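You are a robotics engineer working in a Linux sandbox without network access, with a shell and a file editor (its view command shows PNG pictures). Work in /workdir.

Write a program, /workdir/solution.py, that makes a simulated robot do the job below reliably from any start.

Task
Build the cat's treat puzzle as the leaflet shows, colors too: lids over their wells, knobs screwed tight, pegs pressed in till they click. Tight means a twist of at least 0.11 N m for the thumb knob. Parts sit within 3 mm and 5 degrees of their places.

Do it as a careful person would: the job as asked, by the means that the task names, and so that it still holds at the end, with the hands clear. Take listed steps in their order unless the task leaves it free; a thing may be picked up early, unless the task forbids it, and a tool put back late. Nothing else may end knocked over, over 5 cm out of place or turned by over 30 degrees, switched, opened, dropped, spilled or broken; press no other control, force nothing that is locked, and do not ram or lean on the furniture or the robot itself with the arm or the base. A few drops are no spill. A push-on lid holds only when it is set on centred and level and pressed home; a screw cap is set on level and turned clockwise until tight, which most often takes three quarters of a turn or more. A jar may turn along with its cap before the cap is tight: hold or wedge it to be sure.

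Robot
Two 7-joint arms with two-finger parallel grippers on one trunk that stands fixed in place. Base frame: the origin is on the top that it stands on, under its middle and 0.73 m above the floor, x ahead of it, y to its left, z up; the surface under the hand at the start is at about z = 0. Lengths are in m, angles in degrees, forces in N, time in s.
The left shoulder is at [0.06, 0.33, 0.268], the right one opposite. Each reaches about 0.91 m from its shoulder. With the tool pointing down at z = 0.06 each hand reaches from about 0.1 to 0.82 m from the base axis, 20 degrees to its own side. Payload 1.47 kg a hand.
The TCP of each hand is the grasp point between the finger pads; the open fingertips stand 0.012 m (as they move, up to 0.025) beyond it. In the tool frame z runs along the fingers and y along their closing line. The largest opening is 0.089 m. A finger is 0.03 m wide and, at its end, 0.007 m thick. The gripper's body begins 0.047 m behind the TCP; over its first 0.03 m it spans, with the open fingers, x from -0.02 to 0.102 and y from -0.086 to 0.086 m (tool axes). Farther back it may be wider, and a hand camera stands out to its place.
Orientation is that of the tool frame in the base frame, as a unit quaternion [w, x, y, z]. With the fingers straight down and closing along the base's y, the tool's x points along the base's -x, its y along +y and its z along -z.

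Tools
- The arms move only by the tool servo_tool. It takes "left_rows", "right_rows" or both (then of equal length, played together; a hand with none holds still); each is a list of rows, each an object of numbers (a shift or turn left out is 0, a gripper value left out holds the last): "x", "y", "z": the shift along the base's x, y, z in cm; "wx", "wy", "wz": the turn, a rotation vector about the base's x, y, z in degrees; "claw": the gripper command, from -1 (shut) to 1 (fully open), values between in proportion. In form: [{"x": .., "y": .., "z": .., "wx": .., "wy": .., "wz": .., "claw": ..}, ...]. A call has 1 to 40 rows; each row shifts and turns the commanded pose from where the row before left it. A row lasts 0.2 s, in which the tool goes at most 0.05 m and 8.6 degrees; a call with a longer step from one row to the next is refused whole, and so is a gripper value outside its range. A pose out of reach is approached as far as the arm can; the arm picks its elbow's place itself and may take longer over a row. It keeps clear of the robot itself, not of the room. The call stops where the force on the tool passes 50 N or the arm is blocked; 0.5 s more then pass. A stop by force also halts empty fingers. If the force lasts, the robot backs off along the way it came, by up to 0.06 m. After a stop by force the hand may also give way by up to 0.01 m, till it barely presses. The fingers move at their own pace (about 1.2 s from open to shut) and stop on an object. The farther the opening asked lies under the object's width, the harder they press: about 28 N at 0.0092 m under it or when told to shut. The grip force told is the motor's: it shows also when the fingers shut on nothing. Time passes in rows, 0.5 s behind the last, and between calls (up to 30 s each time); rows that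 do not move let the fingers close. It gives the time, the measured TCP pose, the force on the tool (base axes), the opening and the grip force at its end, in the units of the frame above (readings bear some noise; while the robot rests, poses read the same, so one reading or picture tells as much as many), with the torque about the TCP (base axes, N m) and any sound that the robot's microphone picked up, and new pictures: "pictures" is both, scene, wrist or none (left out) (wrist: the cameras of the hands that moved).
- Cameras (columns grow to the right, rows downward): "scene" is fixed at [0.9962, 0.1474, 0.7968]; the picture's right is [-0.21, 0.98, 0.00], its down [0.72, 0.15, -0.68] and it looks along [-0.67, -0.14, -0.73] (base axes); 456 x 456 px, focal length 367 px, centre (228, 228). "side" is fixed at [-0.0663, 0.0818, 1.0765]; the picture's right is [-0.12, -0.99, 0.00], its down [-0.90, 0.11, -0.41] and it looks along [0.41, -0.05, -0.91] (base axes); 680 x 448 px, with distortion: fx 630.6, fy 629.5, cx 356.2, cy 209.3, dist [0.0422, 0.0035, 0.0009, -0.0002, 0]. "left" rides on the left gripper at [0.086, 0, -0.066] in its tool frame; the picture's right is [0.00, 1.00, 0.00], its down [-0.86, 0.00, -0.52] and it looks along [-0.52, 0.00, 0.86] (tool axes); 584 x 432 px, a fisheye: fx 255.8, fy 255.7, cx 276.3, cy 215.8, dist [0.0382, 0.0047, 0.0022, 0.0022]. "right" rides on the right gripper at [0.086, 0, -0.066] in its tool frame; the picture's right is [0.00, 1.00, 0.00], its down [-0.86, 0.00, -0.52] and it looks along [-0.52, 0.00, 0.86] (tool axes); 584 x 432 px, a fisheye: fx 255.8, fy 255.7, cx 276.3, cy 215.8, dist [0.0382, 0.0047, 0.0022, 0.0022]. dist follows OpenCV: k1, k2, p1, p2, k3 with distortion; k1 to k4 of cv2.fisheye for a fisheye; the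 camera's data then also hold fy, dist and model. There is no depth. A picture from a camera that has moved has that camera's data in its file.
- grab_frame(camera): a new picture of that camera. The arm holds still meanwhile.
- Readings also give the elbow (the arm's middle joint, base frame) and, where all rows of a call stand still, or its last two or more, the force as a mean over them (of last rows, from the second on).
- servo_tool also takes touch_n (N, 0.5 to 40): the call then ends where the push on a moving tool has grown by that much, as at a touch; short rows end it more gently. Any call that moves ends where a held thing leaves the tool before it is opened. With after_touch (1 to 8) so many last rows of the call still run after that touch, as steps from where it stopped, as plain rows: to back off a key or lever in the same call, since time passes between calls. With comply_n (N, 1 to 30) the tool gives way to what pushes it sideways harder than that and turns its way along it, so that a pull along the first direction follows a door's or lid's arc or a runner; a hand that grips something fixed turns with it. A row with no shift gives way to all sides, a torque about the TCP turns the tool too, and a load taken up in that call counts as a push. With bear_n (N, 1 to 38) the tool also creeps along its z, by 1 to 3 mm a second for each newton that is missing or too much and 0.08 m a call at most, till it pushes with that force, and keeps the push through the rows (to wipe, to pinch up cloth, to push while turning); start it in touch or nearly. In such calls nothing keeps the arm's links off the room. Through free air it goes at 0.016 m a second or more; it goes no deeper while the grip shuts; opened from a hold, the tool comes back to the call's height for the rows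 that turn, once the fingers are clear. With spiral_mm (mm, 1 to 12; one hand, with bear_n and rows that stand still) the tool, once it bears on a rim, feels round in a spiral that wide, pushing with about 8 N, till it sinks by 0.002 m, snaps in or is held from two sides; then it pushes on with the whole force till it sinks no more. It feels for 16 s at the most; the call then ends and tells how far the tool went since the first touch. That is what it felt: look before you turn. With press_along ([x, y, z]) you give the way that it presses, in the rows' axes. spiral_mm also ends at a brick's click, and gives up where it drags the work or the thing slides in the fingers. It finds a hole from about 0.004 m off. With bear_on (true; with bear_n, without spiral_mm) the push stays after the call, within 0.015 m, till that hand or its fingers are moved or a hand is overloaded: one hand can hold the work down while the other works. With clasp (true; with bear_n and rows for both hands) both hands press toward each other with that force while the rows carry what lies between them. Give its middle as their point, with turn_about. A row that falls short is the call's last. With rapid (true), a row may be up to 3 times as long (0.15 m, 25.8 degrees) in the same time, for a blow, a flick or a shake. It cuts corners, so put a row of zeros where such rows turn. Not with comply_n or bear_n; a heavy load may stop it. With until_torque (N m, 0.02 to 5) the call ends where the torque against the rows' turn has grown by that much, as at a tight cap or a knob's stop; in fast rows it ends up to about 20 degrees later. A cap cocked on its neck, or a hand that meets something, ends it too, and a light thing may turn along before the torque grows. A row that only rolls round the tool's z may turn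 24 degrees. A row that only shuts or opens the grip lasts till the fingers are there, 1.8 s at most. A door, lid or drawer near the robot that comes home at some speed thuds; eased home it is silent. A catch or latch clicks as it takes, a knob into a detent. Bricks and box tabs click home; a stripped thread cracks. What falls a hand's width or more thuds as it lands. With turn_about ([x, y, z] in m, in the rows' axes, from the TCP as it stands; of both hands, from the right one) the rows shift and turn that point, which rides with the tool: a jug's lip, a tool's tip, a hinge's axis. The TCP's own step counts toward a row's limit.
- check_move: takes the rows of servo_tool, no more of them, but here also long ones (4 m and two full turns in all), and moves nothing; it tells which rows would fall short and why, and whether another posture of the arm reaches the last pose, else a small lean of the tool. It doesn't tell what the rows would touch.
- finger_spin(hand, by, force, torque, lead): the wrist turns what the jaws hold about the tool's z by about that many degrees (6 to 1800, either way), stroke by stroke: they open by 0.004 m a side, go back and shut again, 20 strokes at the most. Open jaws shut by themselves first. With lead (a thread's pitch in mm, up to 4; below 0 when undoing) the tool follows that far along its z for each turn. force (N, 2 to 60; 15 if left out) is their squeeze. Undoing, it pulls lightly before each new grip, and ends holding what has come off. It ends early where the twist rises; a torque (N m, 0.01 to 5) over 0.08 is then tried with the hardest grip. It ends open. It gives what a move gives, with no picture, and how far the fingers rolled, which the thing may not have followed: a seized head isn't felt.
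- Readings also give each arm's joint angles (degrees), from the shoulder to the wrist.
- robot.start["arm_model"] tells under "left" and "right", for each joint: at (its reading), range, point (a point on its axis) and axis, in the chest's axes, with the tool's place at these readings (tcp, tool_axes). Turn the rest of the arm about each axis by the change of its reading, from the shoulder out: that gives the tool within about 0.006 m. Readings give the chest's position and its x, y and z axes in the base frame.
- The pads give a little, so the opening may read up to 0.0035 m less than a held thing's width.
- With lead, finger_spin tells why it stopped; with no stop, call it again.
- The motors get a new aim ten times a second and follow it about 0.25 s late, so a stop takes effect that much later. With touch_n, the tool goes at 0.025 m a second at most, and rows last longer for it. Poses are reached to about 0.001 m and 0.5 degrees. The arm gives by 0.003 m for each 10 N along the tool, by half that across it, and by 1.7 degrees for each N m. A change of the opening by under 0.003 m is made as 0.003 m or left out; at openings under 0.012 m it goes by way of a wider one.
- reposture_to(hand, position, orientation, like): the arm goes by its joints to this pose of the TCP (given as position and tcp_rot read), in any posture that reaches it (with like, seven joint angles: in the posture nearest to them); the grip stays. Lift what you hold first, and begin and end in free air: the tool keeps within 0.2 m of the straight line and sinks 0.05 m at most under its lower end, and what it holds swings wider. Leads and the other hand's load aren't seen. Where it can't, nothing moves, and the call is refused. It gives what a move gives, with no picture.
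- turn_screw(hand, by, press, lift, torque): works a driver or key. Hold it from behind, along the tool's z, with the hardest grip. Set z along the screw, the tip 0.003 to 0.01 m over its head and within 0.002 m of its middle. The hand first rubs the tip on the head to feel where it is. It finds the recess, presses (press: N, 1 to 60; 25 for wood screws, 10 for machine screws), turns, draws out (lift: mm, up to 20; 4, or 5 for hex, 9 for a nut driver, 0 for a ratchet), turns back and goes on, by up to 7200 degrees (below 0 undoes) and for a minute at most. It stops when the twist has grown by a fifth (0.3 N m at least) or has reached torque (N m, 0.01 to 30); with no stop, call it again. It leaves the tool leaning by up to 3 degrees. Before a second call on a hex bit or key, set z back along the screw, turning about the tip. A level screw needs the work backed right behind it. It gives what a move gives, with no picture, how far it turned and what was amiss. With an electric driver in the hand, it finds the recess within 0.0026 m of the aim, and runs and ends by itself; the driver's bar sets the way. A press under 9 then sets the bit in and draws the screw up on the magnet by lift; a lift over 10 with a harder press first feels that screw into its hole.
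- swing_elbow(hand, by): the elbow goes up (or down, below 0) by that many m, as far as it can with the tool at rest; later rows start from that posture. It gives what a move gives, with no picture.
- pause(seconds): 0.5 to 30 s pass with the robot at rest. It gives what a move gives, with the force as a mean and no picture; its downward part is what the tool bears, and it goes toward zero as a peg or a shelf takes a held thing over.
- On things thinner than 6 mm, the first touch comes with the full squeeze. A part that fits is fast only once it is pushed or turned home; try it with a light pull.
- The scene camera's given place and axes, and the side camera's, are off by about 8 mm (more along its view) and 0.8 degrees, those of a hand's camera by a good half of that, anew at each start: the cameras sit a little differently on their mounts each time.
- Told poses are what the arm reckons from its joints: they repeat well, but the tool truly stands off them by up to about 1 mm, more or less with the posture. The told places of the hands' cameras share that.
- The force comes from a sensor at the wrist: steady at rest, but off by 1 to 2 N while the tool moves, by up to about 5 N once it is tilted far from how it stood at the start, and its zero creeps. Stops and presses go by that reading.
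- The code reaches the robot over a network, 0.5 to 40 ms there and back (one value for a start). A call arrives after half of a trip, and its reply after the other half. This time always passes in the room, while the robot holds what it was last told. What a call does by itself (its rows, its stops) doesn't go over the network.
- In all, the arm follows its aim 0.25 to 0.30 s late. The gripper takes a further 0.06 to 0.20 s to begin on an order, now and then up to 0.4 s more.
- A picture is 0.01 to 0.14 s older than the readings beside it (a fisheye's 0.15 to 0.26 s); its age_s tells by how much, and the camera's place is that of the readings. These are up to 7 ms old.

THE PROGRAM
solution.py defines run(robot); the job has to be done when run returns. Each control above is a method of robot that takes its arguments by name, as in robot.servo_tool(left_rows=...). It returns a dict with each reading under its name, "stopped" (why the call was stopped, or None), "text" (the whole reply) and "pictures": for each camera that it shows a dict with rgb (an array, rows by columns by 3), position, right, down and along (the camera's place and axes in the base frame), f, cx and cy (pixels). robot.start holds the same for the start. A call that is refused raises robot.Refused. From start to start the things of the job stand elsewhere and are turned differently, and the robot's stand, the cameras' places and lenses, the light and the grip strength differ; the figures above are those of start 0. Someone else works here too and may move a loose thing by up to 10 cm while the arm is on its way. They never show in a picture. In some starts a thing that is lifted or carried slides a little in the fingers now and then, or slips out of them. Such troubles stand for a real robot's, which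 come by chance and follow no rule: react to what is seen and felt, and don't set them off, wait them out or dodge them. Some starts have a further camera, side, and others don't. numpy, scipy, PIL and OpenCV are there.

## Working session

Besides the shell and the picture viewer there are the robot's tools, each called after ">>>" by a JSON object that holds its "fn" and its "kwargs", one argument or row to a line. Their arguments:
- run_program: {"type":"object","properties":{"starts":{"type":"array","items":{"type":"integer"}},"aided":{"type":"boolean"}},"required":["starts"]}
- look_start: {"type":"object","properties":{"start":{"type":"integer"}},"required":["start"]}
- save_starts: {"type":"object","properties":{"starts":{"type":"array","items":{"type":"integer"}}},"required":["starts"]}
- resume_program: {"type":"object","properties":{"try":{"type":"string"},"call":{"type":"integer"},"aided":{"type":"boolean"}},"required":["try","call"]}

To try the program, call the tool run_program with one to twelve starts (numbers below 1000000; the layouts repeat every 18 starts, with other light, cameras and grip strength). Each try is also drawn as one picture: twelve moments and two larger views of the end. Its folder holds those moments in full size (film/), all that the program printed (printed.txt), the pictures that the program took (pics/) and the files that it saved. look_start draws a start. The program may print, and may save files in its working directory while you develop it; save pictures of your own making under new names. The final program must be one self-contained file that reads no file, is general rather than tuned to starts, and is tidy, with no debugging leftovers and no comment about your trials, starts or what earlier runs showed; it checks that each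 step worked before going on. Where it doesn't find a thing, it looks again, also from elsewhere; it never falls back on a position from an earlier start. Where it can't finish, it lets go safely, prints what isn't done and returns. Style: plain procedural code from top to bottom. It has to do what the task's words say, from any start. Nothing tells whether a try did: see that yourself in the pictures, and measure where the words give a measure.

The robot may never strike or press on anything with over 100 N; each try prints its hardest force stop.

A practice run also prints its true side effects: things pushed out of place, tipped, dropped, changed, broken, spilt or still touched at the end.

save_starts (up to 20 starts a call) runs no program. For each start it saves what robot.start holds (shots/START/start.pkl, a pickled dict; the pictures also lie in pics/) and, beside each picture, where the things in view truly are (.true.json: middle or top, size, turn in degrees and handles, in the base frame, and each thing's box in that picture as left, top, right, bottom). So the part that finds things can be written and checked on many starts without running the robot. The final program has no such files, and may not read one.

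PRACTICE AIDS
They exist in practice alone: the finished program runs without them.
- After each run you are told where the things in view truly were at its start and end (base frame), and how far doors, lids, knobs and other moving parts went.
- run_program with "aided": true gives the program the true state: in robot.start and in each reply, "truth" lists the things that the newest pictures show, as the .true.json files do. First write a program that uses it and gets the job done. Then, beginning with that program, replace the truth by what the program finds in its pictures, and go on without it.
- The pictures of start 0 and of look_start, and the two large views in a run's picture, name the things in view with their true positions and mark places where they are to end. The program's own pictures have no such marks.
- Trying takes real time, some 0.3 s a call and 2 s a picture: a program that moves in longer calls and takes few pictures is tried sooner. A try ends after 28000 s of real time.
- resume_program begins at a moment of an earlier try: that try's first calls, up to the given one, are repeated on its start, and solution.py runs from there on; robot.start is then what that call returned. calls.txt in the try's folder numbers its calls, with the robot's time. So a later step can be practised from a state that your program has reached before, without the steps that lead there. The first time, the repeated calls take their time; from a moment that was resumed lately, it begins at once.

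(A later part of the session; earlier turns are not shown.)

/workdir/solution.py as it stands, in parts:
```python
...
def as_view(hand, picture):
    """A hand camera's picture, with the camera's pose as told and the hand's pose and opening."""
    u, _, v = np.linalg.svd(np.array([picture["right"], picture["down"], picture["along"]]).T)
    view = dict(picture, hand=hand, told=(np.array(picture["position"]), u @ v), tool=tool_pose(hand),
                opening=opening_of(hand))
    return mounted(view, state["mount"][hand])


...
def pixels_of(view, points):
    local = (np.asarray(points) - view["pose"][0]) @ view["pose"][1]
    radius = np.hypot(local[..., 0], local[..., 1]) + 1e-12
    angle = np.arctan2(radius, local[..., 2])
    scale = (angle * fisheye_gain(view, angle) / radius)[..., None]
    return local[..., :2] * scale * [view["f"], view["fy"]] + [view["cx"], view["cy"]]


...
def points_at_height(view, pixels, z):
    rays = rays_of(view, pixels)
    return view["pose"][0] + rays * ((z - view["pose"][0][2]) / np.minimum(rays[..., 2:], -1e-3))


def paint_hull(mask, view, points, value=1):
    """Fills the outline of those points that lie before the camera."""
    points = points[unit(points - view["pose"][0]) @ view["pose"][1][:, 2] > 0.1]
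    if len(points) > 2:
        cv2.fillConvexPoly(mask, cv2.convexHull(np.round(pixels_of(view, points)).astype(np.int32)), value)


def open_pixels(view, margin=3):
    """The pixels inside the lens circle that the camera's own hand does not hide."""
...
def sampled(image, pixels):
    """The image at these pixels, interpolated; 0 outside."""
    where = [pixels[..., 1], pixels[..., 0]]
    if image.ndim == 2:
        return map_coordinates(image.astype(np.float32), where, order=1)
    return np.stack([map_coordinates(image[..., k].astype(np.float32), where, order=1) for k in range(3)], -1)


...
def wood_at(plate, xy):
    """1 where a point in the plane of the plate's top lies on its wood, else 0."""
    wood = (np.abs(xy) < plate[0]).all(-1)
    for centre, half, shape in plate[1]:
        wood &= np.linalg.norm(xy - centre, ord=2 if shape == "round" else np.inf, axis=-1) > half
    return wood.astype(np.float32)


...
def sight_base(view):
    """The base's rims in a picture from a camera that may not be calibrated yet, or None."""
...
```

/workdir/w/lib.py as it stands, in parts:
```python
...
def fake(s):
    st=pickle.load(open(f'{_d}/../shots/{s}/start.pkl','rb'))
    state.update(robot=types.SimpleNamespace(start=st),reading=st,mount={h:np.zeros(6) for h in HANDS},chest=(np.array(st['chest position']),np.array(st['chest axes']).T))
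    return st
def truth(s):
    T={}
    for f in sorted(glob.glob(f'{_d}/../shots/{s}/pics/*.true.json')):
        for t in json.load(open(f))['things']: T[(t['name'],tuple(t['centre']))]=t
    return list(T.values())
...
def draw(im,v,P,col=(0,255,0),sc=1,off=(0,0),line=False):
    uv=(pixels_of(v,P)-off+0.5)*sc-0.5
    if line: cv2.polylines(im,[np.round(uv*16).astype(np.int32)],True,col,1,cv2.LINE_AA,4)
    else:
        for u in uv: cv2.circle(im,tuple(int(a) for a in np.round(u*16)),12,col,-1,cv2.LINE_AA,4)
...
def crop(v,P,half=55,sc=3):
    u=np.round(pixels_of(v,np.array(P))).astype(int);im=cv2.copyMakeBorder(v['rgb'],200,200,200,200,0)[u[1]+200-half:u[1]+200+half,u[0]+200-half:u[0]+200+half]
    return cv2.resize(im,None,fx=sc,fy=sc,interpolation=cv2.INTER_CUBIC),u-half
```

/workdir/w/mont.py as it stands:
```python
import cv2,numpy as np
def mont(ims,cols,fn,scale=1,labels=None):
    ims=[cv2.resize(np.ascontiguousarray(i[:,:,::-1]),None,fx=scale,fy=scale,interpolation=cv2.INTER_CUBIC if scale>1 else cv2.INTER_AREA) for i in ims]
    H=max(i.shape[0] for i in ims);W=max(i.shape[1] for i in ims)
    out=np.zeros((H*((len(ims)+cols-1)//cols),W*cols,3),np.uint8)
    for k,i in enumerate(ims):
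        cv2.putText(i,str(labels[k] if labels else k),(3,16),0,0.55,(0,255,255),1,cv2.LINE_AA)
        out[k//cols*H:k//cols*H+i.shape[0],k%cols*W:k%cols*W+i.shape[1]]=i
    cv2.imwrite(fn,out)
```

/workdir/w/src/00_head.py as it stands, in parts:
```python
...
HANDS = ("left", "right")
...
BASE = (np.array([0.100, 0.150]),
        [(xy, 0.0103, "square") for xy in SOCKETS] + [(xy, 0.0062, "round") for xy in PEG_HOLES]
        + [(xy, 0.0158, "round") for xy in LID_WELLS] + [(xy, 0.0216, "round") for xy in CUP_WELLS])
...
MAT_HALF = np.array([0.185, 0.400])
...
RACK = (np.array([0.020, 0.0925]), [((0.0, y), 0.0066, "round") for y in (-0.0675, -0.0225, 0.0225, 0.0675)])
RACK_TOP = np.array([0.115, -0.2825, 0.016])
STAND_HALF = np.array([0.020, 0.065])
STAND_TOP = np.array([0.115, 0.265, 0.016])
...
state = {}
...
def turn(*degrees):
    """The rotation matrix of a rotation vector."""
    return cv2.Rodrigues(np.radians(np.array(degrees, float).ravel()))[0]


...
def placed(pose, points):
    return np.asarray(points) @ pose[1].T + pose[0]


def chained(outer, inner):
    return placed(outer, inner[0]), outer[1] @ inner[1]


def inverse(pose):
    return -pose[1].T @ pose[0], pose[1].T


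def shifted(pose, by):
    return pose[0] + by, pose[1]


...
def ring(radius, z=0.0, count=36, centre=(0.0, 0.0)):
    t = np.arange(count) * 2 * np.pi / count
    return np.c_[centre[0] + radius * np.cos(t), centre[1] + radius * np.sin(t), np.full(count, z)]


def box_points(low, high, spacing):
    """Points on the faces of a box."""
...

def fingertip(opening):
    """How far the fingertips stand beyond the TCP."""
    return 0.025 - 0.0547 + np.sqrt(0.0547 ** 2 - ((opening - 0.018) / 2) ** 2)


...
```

View /workdir/w/v.png

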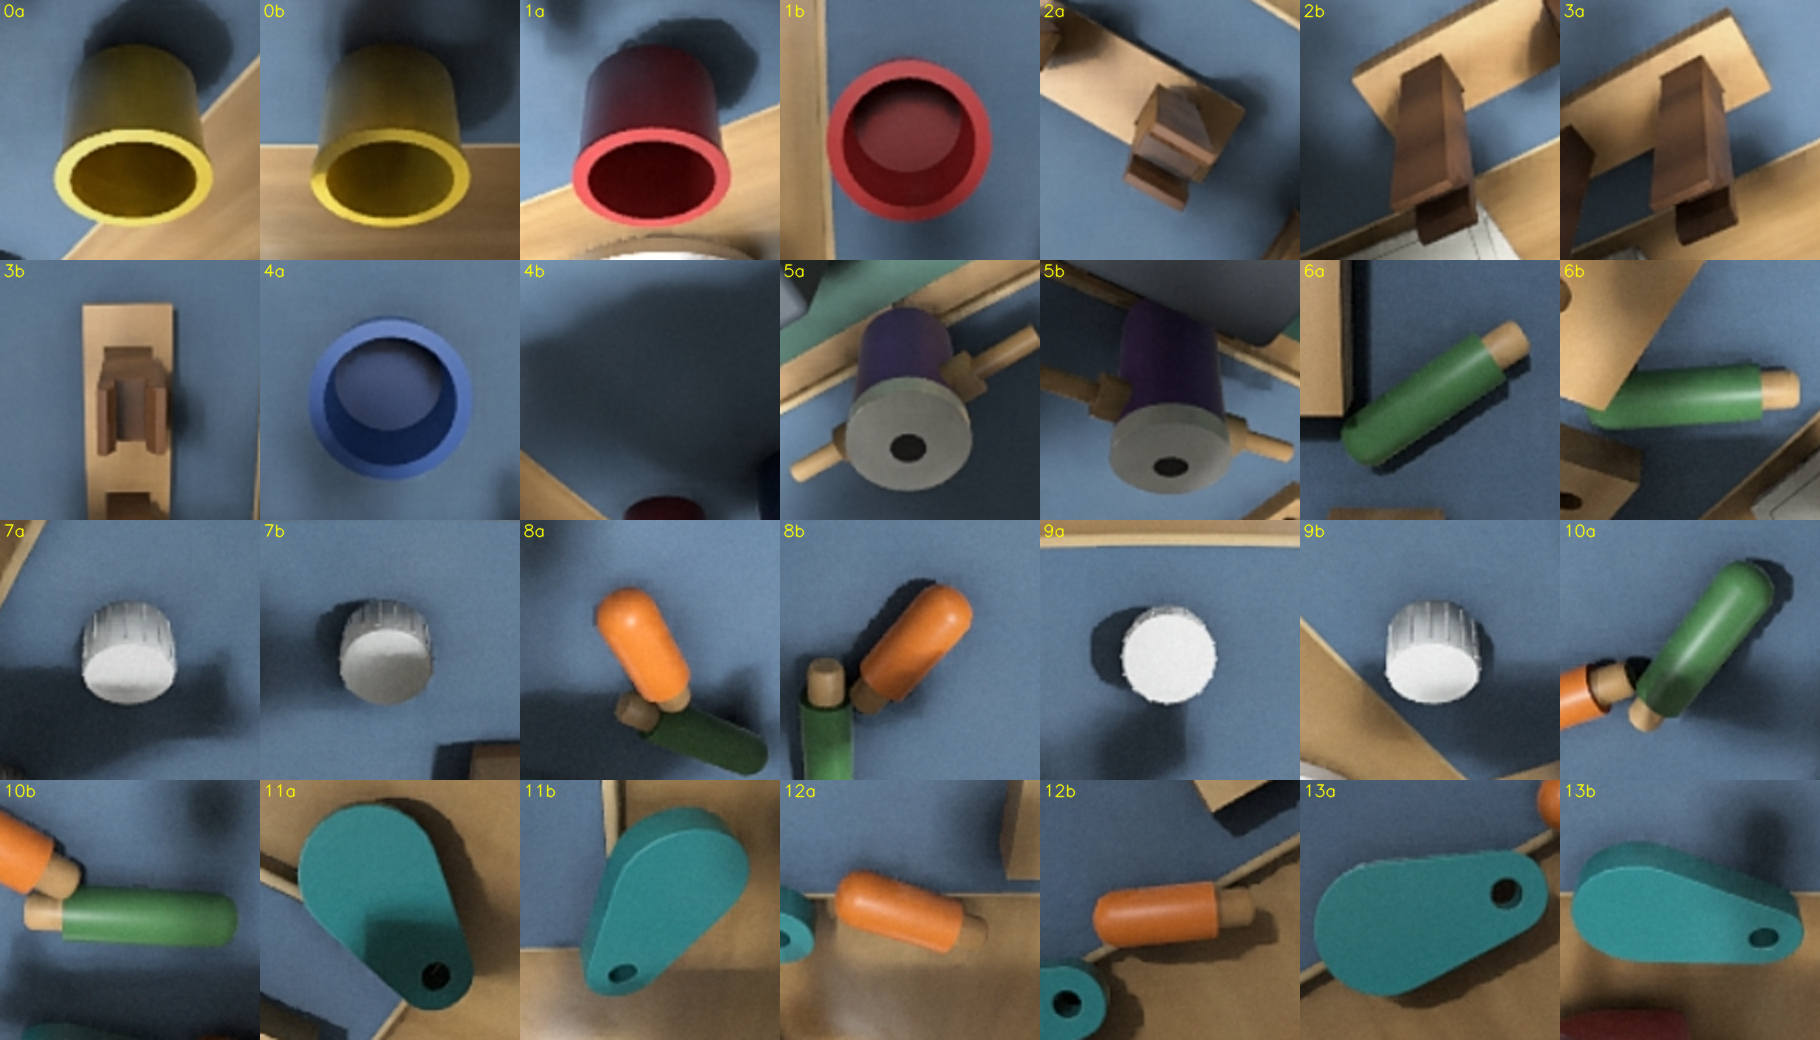

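```bash
cd /workdir/w; python3 - <<'E'
s=open('src/00_head.py').read()
s=s.replace('''def fingertip(opening):''','''def lathe(*profile):
    """Points of a round body about z, from pairs of radius and height."""
    return np.vstack([ring(radius, z) for radius, z in profile])


def rod(radius, start, end, z):
    """Points of a round bar along x."""
    return lathe((radius, start), (radius, end))[:, [2, 0, 1]] + [0, 0, z]


def fingertip(opening):''')
open('src/00_head.py','w').write(s)
E
cat > src/05_kinds.py <<'E'
# ---------------------------------------------------------------- the parts
# A part's frame has its origin under the part and z up as it is built in. "pieces" are convex, each
# with its colour (None: the part's own); "holes" are rims (middle, radius) round a dark inside;
# "solids" (middle, half sizes, round) stand for the part in tests of clearance and sight.

TENON = 0.012
LID_HOLE = 0.042
AXLE_HEIGHT = 0.050


def peg_kind(length, colour):
    head = [(0.002 + 0.007 * np.cos(a), length - 0.007 + 0.007 * np.sin(a)) for a in np.radians([0, 22, 45, 68, 90])]
    return {"colours": [colour] * 2, "height": length, "width": 0.018, "holes": [],
            "pieces": [(None, lathe((0.009, TENON), *head)),
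                       ("wood", lathe((0.005, 0), (0.006, 0.0015), (0.006, TENON)))],
            "solids": [((0, 0, (length + TENON) / 2 - 0.001), (0.009, 0.009, (length - TENON) / 2 - 0.001), True),
                       ((0, 0, length / 2), (0.006, 0.006, length / 2), True)]}


KINDS = {
    "lid": {"colours": ["teal"] * 2, "height": 0.012, "width": 0.041, "holes": [((LID_HOLE, 0, 0.012), 0.0046)],
            "pieces": [(None, np.vstack([ring(radius, z, 48, (x, 0)) for radius, x in ((0.0205, 0), (0.0115, LID_HOLE))
                                         for z in (0, 0.012)]))],
            "solids": [((x, 0, 0.006), (radius, radius, 0.006), True)
                       for x, radius in ((0, 0.0205), (0.014, 0.0175), (0.028, 0.0145), (LID_HOLE, 0.0115))]},
    "knob": {"colours": ["white"] * 2, "height": 0.020, "width": 0.028, "holes": [],
             "pieces": [(None, lathe((0.0137, 0), (0.0137, 0.020)))],
             "solids": [((0, 0, 0.010), (0.014, 0.014, 0.010), True)]},
    "cup": {"colours": ["red", "yellow", "blue"], "height": 0.038, "width": 0.042, "holes": [((0, 0, 0.038), 0.017)],
            "pieces": [(None, lathe((0.021, 0), (0.021, 0.038)))],
            "solids": [((0, 0, 0.019), (0.021, 0.021, 0.019), True)]},
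    "short peg": peg_kind(0.050, "orange"),
    "tall peg": peg_kind(0.067, "green"),
    "post": {"colours": ["brown"] * 2, "height": 0.100, "width": 0.020, "holes": [],
             "pieces": [(None, box_points((-0.01, -0.01, 0), (0.01, 0.01, 0.082), 1))]
             + [(None, box_points((-0.01, s * 0.005, 0.082), (0.01, s * 0.01, 0.100), 1)) for s in (1, -1)],
             "solids": [((0, 0, 0.041), (0.01, 0.01, 0.041), False)]
             + [((0, s * 0.0075, 0.091), (0.01, 0.0025, 0.009), False) for s in (1, -1)]},
    "drum": {"colours": ["purple"], "height": 0.072, "width": 0.042, "holes": [((0, 0, 0.072), 0.006)],
             "pieces": [(None, lathe((0.020, 0), (0.020, 0.064))), ("white", lathe((0.021, 0.064), (0.021, 0.072)))]
             + [("wood", rod(0.004, s * 0.029, s * 0.053, AXLE_HEIGHT)) for s in (1, -1)]
             + [("wood", rod(0.007, s * 0.020, s * 0.029, AXLE_HEIGHT)) for s in (1, -1)],
             "solids": [((0, 0, 0.032), (0.020, 0.020, 0.032), True), ((0, 0, 0.068), (0.021, 0.021, 0.004), True),
                        ((0, 0, AXLE_HEIGHT), (0.053, 0.003, 0.003), False)]},
}
for shape in KINDS.values():
    shape["outline"] = np.vstack([points[::1 + len(points) // 40] for _, points in shape["pieces"]])


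E
cat >> lib.py <<'E'
NAMES={'treat cup':'cup','swivel lid':'lid','forked post':'post','tipping drum':'drum','tall peg':'tall peg','short peg':'short peg','thumb knob':'knob'}
def true_pose(t):
    k=NAMES[t['name']];c=np.array(t['centre'])
    if 'peg' in k: R=turn(0,0,t['yaw'])@turn(t['tilt'],0,0)
    else: R=turn(0,0,t['yaw'])
    off=np.array([0.0165 if k=='lid' else 0,0,KINDS[k]['height']/2])
    return c-R@off,R
E
cat > t4.py <<'E'
from lib import *
D,cal,st=pickle.load(open('data0.pkl','rb'))
ims=[]
for t,V in D:
  for v in V:
    im,off=crop(v,t['centre'],65,2);p=true_pose(t);K=KINDS[NAMES[t['name']]]
    for c,P in K['pieces']:
        W=placed(p,P);h=cv2.convexHull(pixels_of(v,W).astype(np.float32),returnPoints=False)[:,0];draw(im,v,W[h],(0,255,0),2,off,True)
    for c,r in K['holes']: draw(im,v,placed(p,ring(r)+c),(255,0,255),2,off,True)
    ims.append(im)
mont(ims,7,'v.png')
E
python3 t4.py
```

```text
(no output)
```

View /workdir/w/v.png

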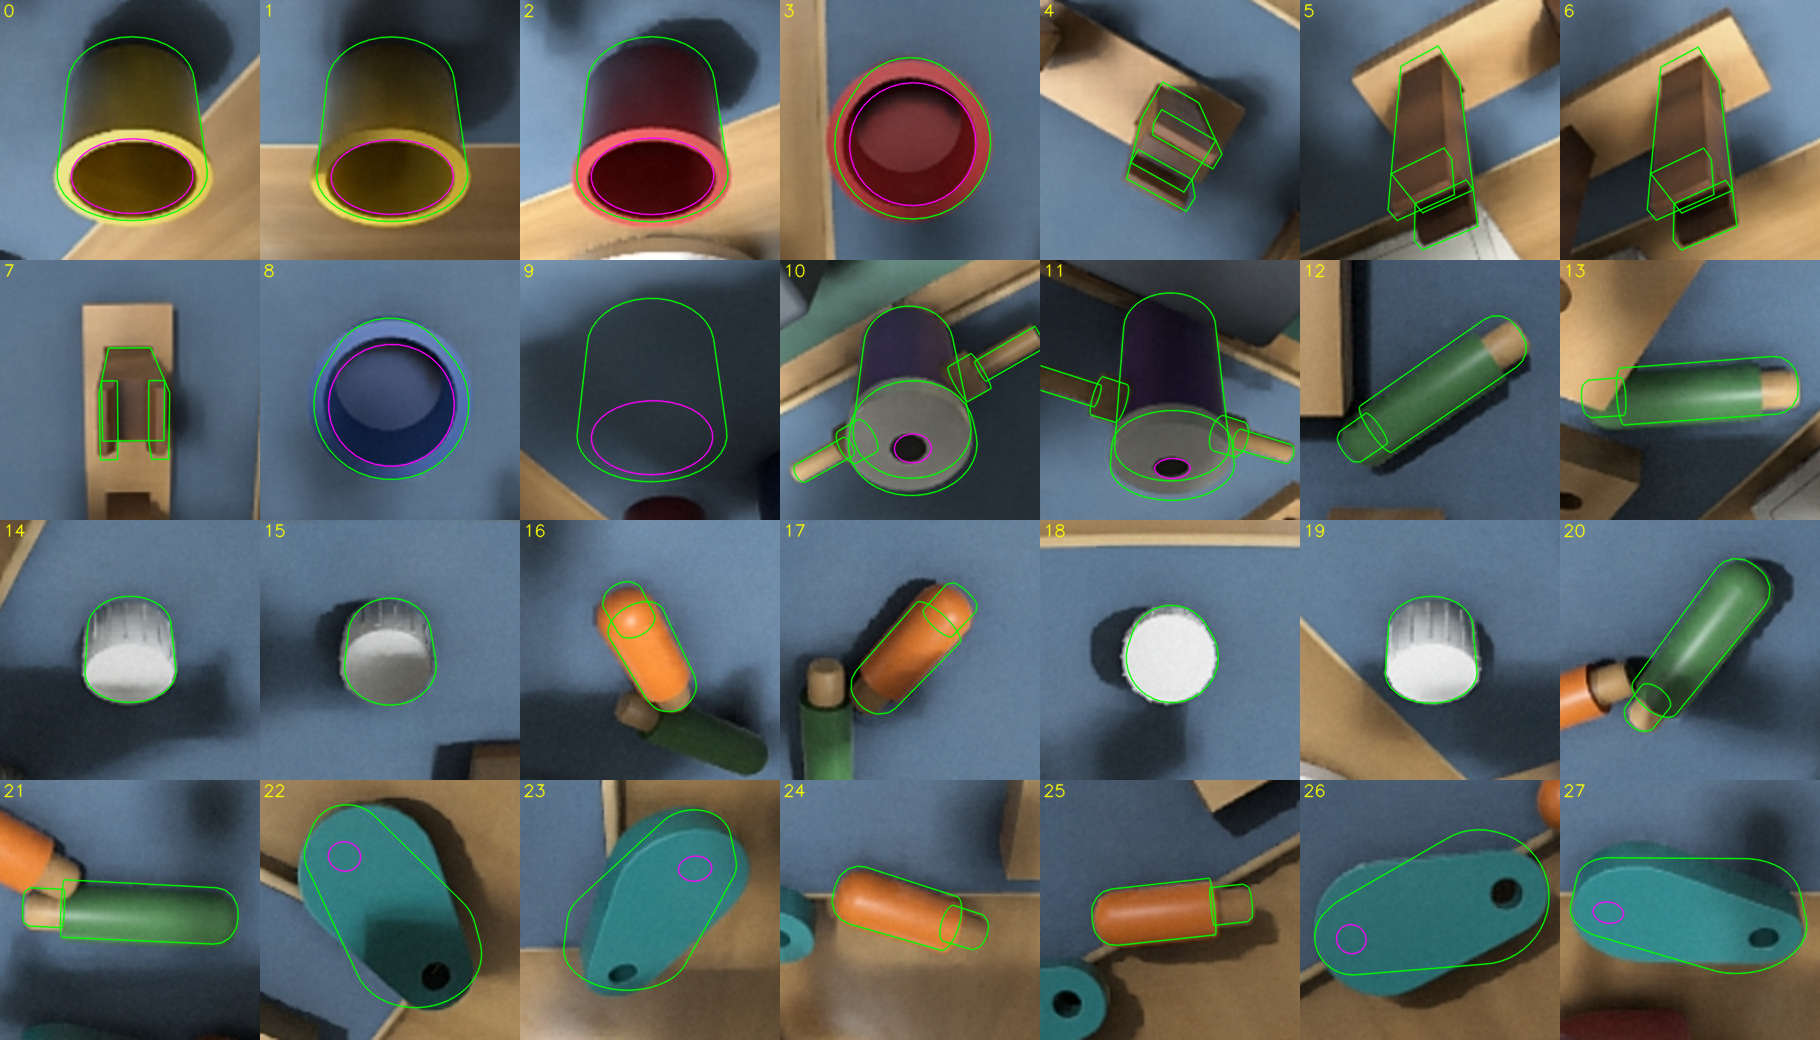

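```bash
cd /workdir/w; sed -i "s/    else: R=turn(0,0,t\['yaw'\])/    else: R=turn(0,0,t['yaw']+180*(k=='lid'))/" lib.py; cat > t5.py <<'E'
from lib import *
VS=[]
for s in range(18):
    st=fake(s);T=truth(s);tb=[t for t in T if t['name']=='puzzle base'][0]
    true=(np.array(tb['centre']),np.eye(3))
    for h in HANDS:
        v=as_view(h,st['pictures'][h]);state['base']=true;p,_=sight_base(v)
        fix=chained(true,inverse(p));v['pose']=chained(fix,v['pose']);v['tool']=chained(fix,v['tool']);VS.append((s,v,T,true))
for s in (0,5,12):
    D,cal,st=pickle.load(open(f'data{s}.pkl','rb'));T=truth(s)
    for t,V in D:
        for v in V: VS.append((s,v,[t],(np.array([.365,.05,.033]),np.eye(3))))
pickle.dump(VS,open('vs.pkl','wb'))
E
python3 t5.py; cat > t6.py <<'E'
from lib import *
VS=pickle.load(open('vs.pkl','rb'))
def lc(c): c=np.asarray(c,float)+3;return np.stack([np.log(c[...,0]/c[...,1]),np.log(c[...,2]/c[...,1])],-1)
for s,v,T,b in VS[:36]+VS[36::7]:
    ok=open_pixels(v,12)
    g=np.stack(np.meshgrid(np.arange(-.09,.09,.004),np.arange(-.14,.14,.004),indexing='ij'),-1).reshape(-1,2);g=g[wood_at(BASE,g)>0]
    def med(P):
        px=pixels_of(v,placed(b,P));k=sampled(ok,px)>.99
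        if k.sum()<30: return None
        c=sampled(v['rgb'],px[k]);return np.median(lc(c),0).round(2),np.percentile(c.mean(1),[10,50,90]).round()
    m=np.stack(np.meshgrid(np.arange(-.18,.17,.005),np.arange(-.39,.39,.005),indexing='ij'),-1).reshape(-1,2);m=m[(np.abs(m)>[.12,.17]).any(1)]
    print(s,v['hand'][0],med(np.c_[g,g[:,0]*0]),med(np.c_[m,m[:,0]*0-.024]))
E
python3 t6.py | sed 's/array//g'
```

```text
0 l (([ 0.21, -0.36]), ([ 83., 154., 204.])) (([-0.19,  0.16]), ([ 48., 124., 158.]))
0 r (([ 0.18, -0.27]), ([ 93., 185., 224.])) (([-0.2 ,  0.17]), ([ 56., 128., 175.]))
1 l (([ 0.26, -0.37]), ([104., 166., 223.])) (([-0.13,  0.13]), ([ 71., 142., 185.]))
1 r (([ 0.17, -0.25]), ([109., 183., 231.])) (([-0.2 ,  0.19]), ([ 68., 138., 186.]))
2 l (([ 0.31, -0.41]), ([124., 187., 210.])) (([-0.01,  0.08]), ([ 61., 112., 172.]))
2 r (([ 0.15, -0.24]), ([137., 201., 220.])) (([-0.17,  0.15]), ([ 53.,  96., 156.]))
3 l (([ 0.2 , -0.36]), ([118., 181., 216.])) (([-0.2 ,  0.15]), ([ 68., 121., 171.]))
3 r (([ 0.22, -0.33]), ([126., 194., 217.])) (([-0.15,  0.1 ]), ([ 58., 102., 151.]))
4 l (([ 0.22, -0.37]), ([109., 176., 230.])) (([-0.16,  0.13]), ([ 57., 142., 186.]))
4 r (([ 0.22, -0.3 ]), ([101., 160., 216.])) (([-0.15,  0.13]), ([ 53., 121., 161.]))
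5 l (([ 0.22, -0.38]), ([ 91., 145., 188.])) (([-0.19,  0.13]), ([ 50.,  93., 160.]))
5 r (([ 0.2, -0.3]), ([ 85., 133., 159.])) (([-0.19,  0.16]), ([ 36.,  74., 109.]))
6 l (([ 0.26, -0.4 ]), ([104., 164., 217.])) (([-0.14,  0.12]), ([ 59., 131., 179.]))
6 r (([ 0.22, -0.33]), ([ 97., 156., 201.])) (([-0.16,  0.12]), ([ 50., 106., 142.]))
7 l (([ 0.26, -0.4 ]), ([104., 156., 219.])) (([-0.14,  0.13]), ([ 64., 165., 198.]))
7 r (([ 0.22, -0.3 ]), ([ 95., 150., 199.])) (([-0.16,  0.14]), ([ 53., 128., 160.]))
8 l (([ 0.22, -0.42]), ([117., 153., 219.])) (([-0.18,  0.11]), ([ 73., 131., 178.]))
8 r (([ 0.23, -0.34]), ([126., 173., 228.])) (([-0.14,  0.11]), ([ 71., 129., 171.]))
9 l (([ 0.19, -0.37]), ([111., 140., 201.])) (([-0.22,  0.17]), ([ 67., 119., 163.]))
9 r (([ 0.2, -0.3]), ([109., 148., 204.])) (([-0.2 ,  0.16]), ([ 60., 116., 155.]))
10 l (([ 0.28, -0.43]), ([101., 138., 200.])) (([-0.12,  0.1 ]), ([ 66., 127., 173.]))
10 r (([ 0.21, -0.3 ]), ([108., 149., 197.])) (([-0.16,  0.12]), ([ 54., 117., 151.]))
11 l (([ 0.23, -0.34]), ([104., 146., 212.])) (([-0.18,  0.19]), ([ 56., 137., 173.]))
11 r (([ 0.29, -0.3 ]), ([105., 157., 205.])) (([-0.07,  0.1 ]), ([ 45., 115., 155.]))
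12 l (([ 0.25, -0.39]), ([ 91., 131., 202.])) (([-0.15,  0.14]), ([ 52., 146., 169.]))
12 r (([ 0.22, -0.31]), ([ 94., 147., 205.])) (([-0.15,  0.11]), ([ 46., 125., 152.]))
13 l (([ 0.25, -0.35]), ([ 87., 158., 198.])) (([-0.14,  0.15]), ([ 54., 110., 155.]))
13 r (([ 0.26, -0.31]), ([ 96., 187., 215.])) (([-0.08,  0.11]), ([ 57., 107., 162.]))
14 l (([ 0.23, -0.4 ]), ([149., 196., 218.])) (([-0.12,  0.09]), ([ 60., 113., 171.]))
14 r (([ 0.2, -0.3]), ([148., 192., 208.])) (([-0.14,  0.09]), ([ 48.,  87., 140.]))
15 l (([ 0.21, -0.41]), ([103., 159., 216.])) (([-0.19,  0.11]), ([ 62., 128., 175.]))
15 r (([ 0.19, -0.31]), ([105., 169., 218.])) (([-0.18,  0.11]), ([ 57., 115., 157.]))
16 l (([ 0.21, -0.37]), ([ 93., 134., 204.])) (([-0.19,  0.16]), ([ 59., 150., 183.]))
16 r (([ 0.24, -0.33]), ([114., 173., 231.])) (([-0.15,  0.12]), ([ 69., 150., 190.]))
17 l (([ 0.26, -0.41]), ([ 90., 132., 190.])) (([-0.16,  0.14]), ([ 75., 137., 172.]))
17 r (([ 0.21, -0.32]), ([ 95., 155., 214.])) (([-0.18,  0.16]), ([ 80., 143., 188.]))
0 l (([ 0.17, -0.31]), ([ 97., 184., 204.])) (([-0.18,  0.16]), ([ 44., 149., 164.]))
0 l (([ 0.22, -0.38]), ([ 96., 119., 136.])) (([-0.22,  0.18]), ([ 32., 112., 118.]))
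0 r (([ 0.19, -0.34]), ([147., 159., 171.])) (([-0.22,  0.17]), ([ 48., 105., 147.]))
0 r None (([-0.22,  0.17]), ([ 50., 124., 164.]))
5 l (([ 0.19, -0.33]), ([ 99., 152., 173.])) (([-0.19,  0.13]), ([ 44., 116., 131.]))
5 l (([ 0.21, -0.35]), ([ 94., 110., 140.])) (([-0.19,  0.13]), ([ 57., 108., 153.]))
5 r (([ 0.22, -0.35]), ([123., 135., 146.])) (([-0.2 ,  0.17]), ([ 50.,  88., 101.]))
5 r (([ 0.18, -0.26]), ([143., 152., 160.])) (([-0.18,  0.11]), ([ 46.,  94., 152.]))
12 l None (([-0.16,  0.15]), ([ 44., 158., 166.]))
12 l (([ 0.18, -0.34]), ([168., 201., 217.])) (([-0.16,  0.14]), ([ 40., 100., 161.]))
12 r (([ 0.24, -0.41]), ([152., 164., 178.])) (([-0.16,  0.11]), ([ 43., 110., 135.]))
12 r (([ 0.19, -0.32]), ([195., 204., 214.])) (([-0.15,  0.11]), ([ 61., 129., 195.]))
```

```bash
cd /workdir/w; cat > t7.py <<'E'
from lib import *
VS=pickle.load(open('vs.pkl','rb'))
def lc(c): c=np.asarray(c,float)+3;return np.stack([np.log(c[...,0]/c[...,1]),np.log(c[...,2]/c[...,1])],-1)
C={}
for s,v,T,b in VS:
    ok=open_pixels(v,12);im=cv2.GaussianBlur(v['rgb'].astype(np.float32),(0,0),.8);L=lc(im)
    def region(P,er=2):
        m=np.zeros(ok.shape,np.uint8);paint_hull(m,v,P);return (cv2.erode(m,np.ones((2*er+1,)*2,np.uint8))>0)&ok
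    busy=np.zeros(ok.shape,np.uint8)
    for t in truth(s):
        if t['name'] in NAMES: paint_hull(busy,v,placed(true_pose(t),KINDS[NAMES[t['name']]]['outline']))
    bd=shifted(b,[-.005,0,-.024])
    for c,h in ((RACK_TOP,RACK[0]),(STAND_TOP,STAND_HALF),(np.array([.005,0,.024]),BASE[0])): paint_hull(busy,v,placed(bd,box_points([*(c[:2]-h),0],[*(c[:2]+h),c[2]],.02)))
    busy=cv2.dilate(busy,np.ones((11,11),np.uint8))>0
    yy,xx=np.mgrid[:432,:584];G=points_at_height(v,np.stack([xx,yy],-1),.009)-bd[0]
    mat=(np.abs(G[...,:2])<MAT_HALF-.012).all(-1)&ok&~busy&(np.hypot(G[...,0]+.3,abs(G[...,1])-.33)>.2)
    sel=mat&(L[...,1]-L[...,0]>.12)&(im.mean(2)>60)
    ref=np.median(L[sel],0)-[-.2,.165];lum=np.percentile(im[mat].mean(1),75);L=L-ref
    def add(n,m,k=300):
        if m.sum()>8:
            i=np.random.choice(m.sum(),min(k,m.sum()),replace=False);C.setdefault(n,[]).append(np.c_[L[m][i],im[m][i].mean(1)/lum])
    add('mat',mat,1000)
    add('table',(G[...,1]<-.42)&(G[...,1]>-.6)&(G[...,0]>.08)&(G[...,0]<.3)&ok&~busy)
    add('wood',region(placed(b,box_points([-.1,-.15,-.02],[.1,.15,0],.02))))
    add('cut',(G[...,1]>.43)&(G[...,1]<.48)&(G[...,0]>.04)&(G[...,0]<.17)&ok&~busy)
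    for t in T:
        if t['name'] not in NAMES: continue
        k=NAMES[t['name']];p=true_pose(t)
        if np.linalg.norm(p[0]-v['pose'][0])>.45 or (t['tilt'] not in(0,90)): continue
        P={'post':box_points((-.01,-.01,.025),(.01,.01,.08),1),'drum':lathe((.015,.003),(.015,.025)),'lid':lathe((.02,0),(.02,.012)),'short peg':lathe((.009,.014),(.009,.036)),'tall peg':lathe((.009,.014),(.009,.053))}.get(k,KINDS[k]['pieces'][0][1])
        m=region(placed(p,P))
        if k=='cup' and m.sum()>8:
            a=np.median(L[m],0);k='blue' if a[1]>.25 and a[0]<0 else 'yellow' if a[1]<-.4 and a[0]<.4 else 'red' if a[0]>.5 else 'cup?'
        add(k,m)
        if k=='drum': add('cap',region(placed(p,ring(.02,.072)))&~region(placed(p,ring(.009,.072)),0))
ims=[];names=[]
for n,a in C.items():
    a=np.vstack(a);im=np.full((300,300,3),255,np.uint8)
    for g in np.arange(-1.5,1.6,.5): im[int(149.5-g*99.6),:]=200;im[:,int(149.5+g*99.6)]=200
    o=np.vstack(C['mat']+C['wood'])[::10]
    for pts,col in((o,None),(a,1)):
        x=np.clip(150+pts[:,0]*100,0,299).astype(int);y=np.clip(150-pts[:,1]*100,0,299).astype(int)
        im[y,x]=(190,230,190) if col is None else np.c_[np.clip(pts[:,2],0,1)*255,pts[:,2]*0,255-np.clip(pts[:,2],0,1)*255]
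    ims.append(im);names.append(n)
    hue=np.degrees(np.arctan2(a[:,1],a[:,0]));print(n.ljust(10),len(a),'r',np.percentile(a[:,0],[2,10,50,90,98]).round(2),'b',np.percentile(a[:,1],[2,10,50,90,98]).round(2),'lum',np.percentile(a[:,2],[2,10,50,90,98]).round(2))
mont(ims,5,'v.png',1.2,names)
E
python3 t7.py
```

```text
mat        119000 r [-0.23 -0.22 -0.2  -0.18 -0.17] b [0.13 0.15 0.16 0.18 0.19] lum [0.28 0.47 0.94 1.04 1.16]
table      23041 r [0.15 0.18 0.21 0.24 0.26] b [-0.46 -0.44 -0.4  -0.34 -0.23] lum [0.68 0.81 1.04 1.21 1.35]
wood       29135 r [-0.15  0.09  0.21  0.27  0.37] b [-0.53 -0.42 -0.33 -0.21  0.14] lum [0.2  0.38 1.02 1.56 1.76]
cut        12908 r [-0.42 -0.39 -0.36 -0.26 -0.23] b [-0.14 -0.12 -0.1  -0.08 -0.07] lum [0.72 0.77 0.84 0.99 1.25]
blue       4396 r [-0.63 -0.52 -0.27 -0.09 -0.02] b [0.1  0.22 0.43 0.82 1.  ] lum [0.07 0.12 0.34 0.8  1.22]
post       9600 r [0.16 0.23 0.29 0.37 0.44] b [-0.47 -0.36 -0.23 -0.11 -0.04] lum [0.17 0.27 0.44 0.58 0.71]
tall peg   9115 r [-0.48 -0.45 -0.38 -0.28 -0.11] b [-0.54 -0.49 -0.43 -0.32 -0.22] lum [0.25 0.35 0.64 0.92 1.11]
yellow     1500 r [-0.05  0.06  0.17  0.36  0.42] b [-2.6  -2.28 -1.06 -0.4  -0.09] lum [0.11 0.2  0.44 0.84 1.35]
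lid        9900 r [-0.94 -0.91 -0.8  -0.66 -0.56] b [-0.04 -0.02  0.    0.01  0.03] lum [0.52 0.6  0.9  1.01 1.09]
short peg  6655 r [0.33 0.45 0.56 0.63 0.66] b [-0.94 -0.87 -0.72 -0.45 -0.27] lum [0.53 0.69 1.02 1.23 1.44]
knob       10088 r [-0.07 -0.05 -0.01  0.01  0.03] b [-0.06 -0.03 -0.01  0.02  0.04] lum [0.68 1.13 1.8  2.08 2.35]
red        3089 r [0.18 0.42 0.98 1.8  2.15] b [-0.17 -0.07  0.03  0.18  0.22] lum [0.07 0.13 0.31 0.64 0.9 ]
drum       4481 r [-0.04 -0.02  0.16  0.28  0.33] b [-0.36 -0.22  0.31  0.59  0.65] lum [0.18 0.32 0.52 1.19 1.55]
cap        4293 r [-0.08 -0.06 -0.02  0.02  0.03] b [-0.07 -0.06  0.01  0.05  0.05] lum [0.64 0.72 1.5  1.58 1.77]
cup?       3791 r [-0.29 -0.18  0.17  0.75  2.05] b [-2.38 -0.65  0.02  0.18  0.42] lum [0.12 0.2  0.54 1.22 1.42]
```

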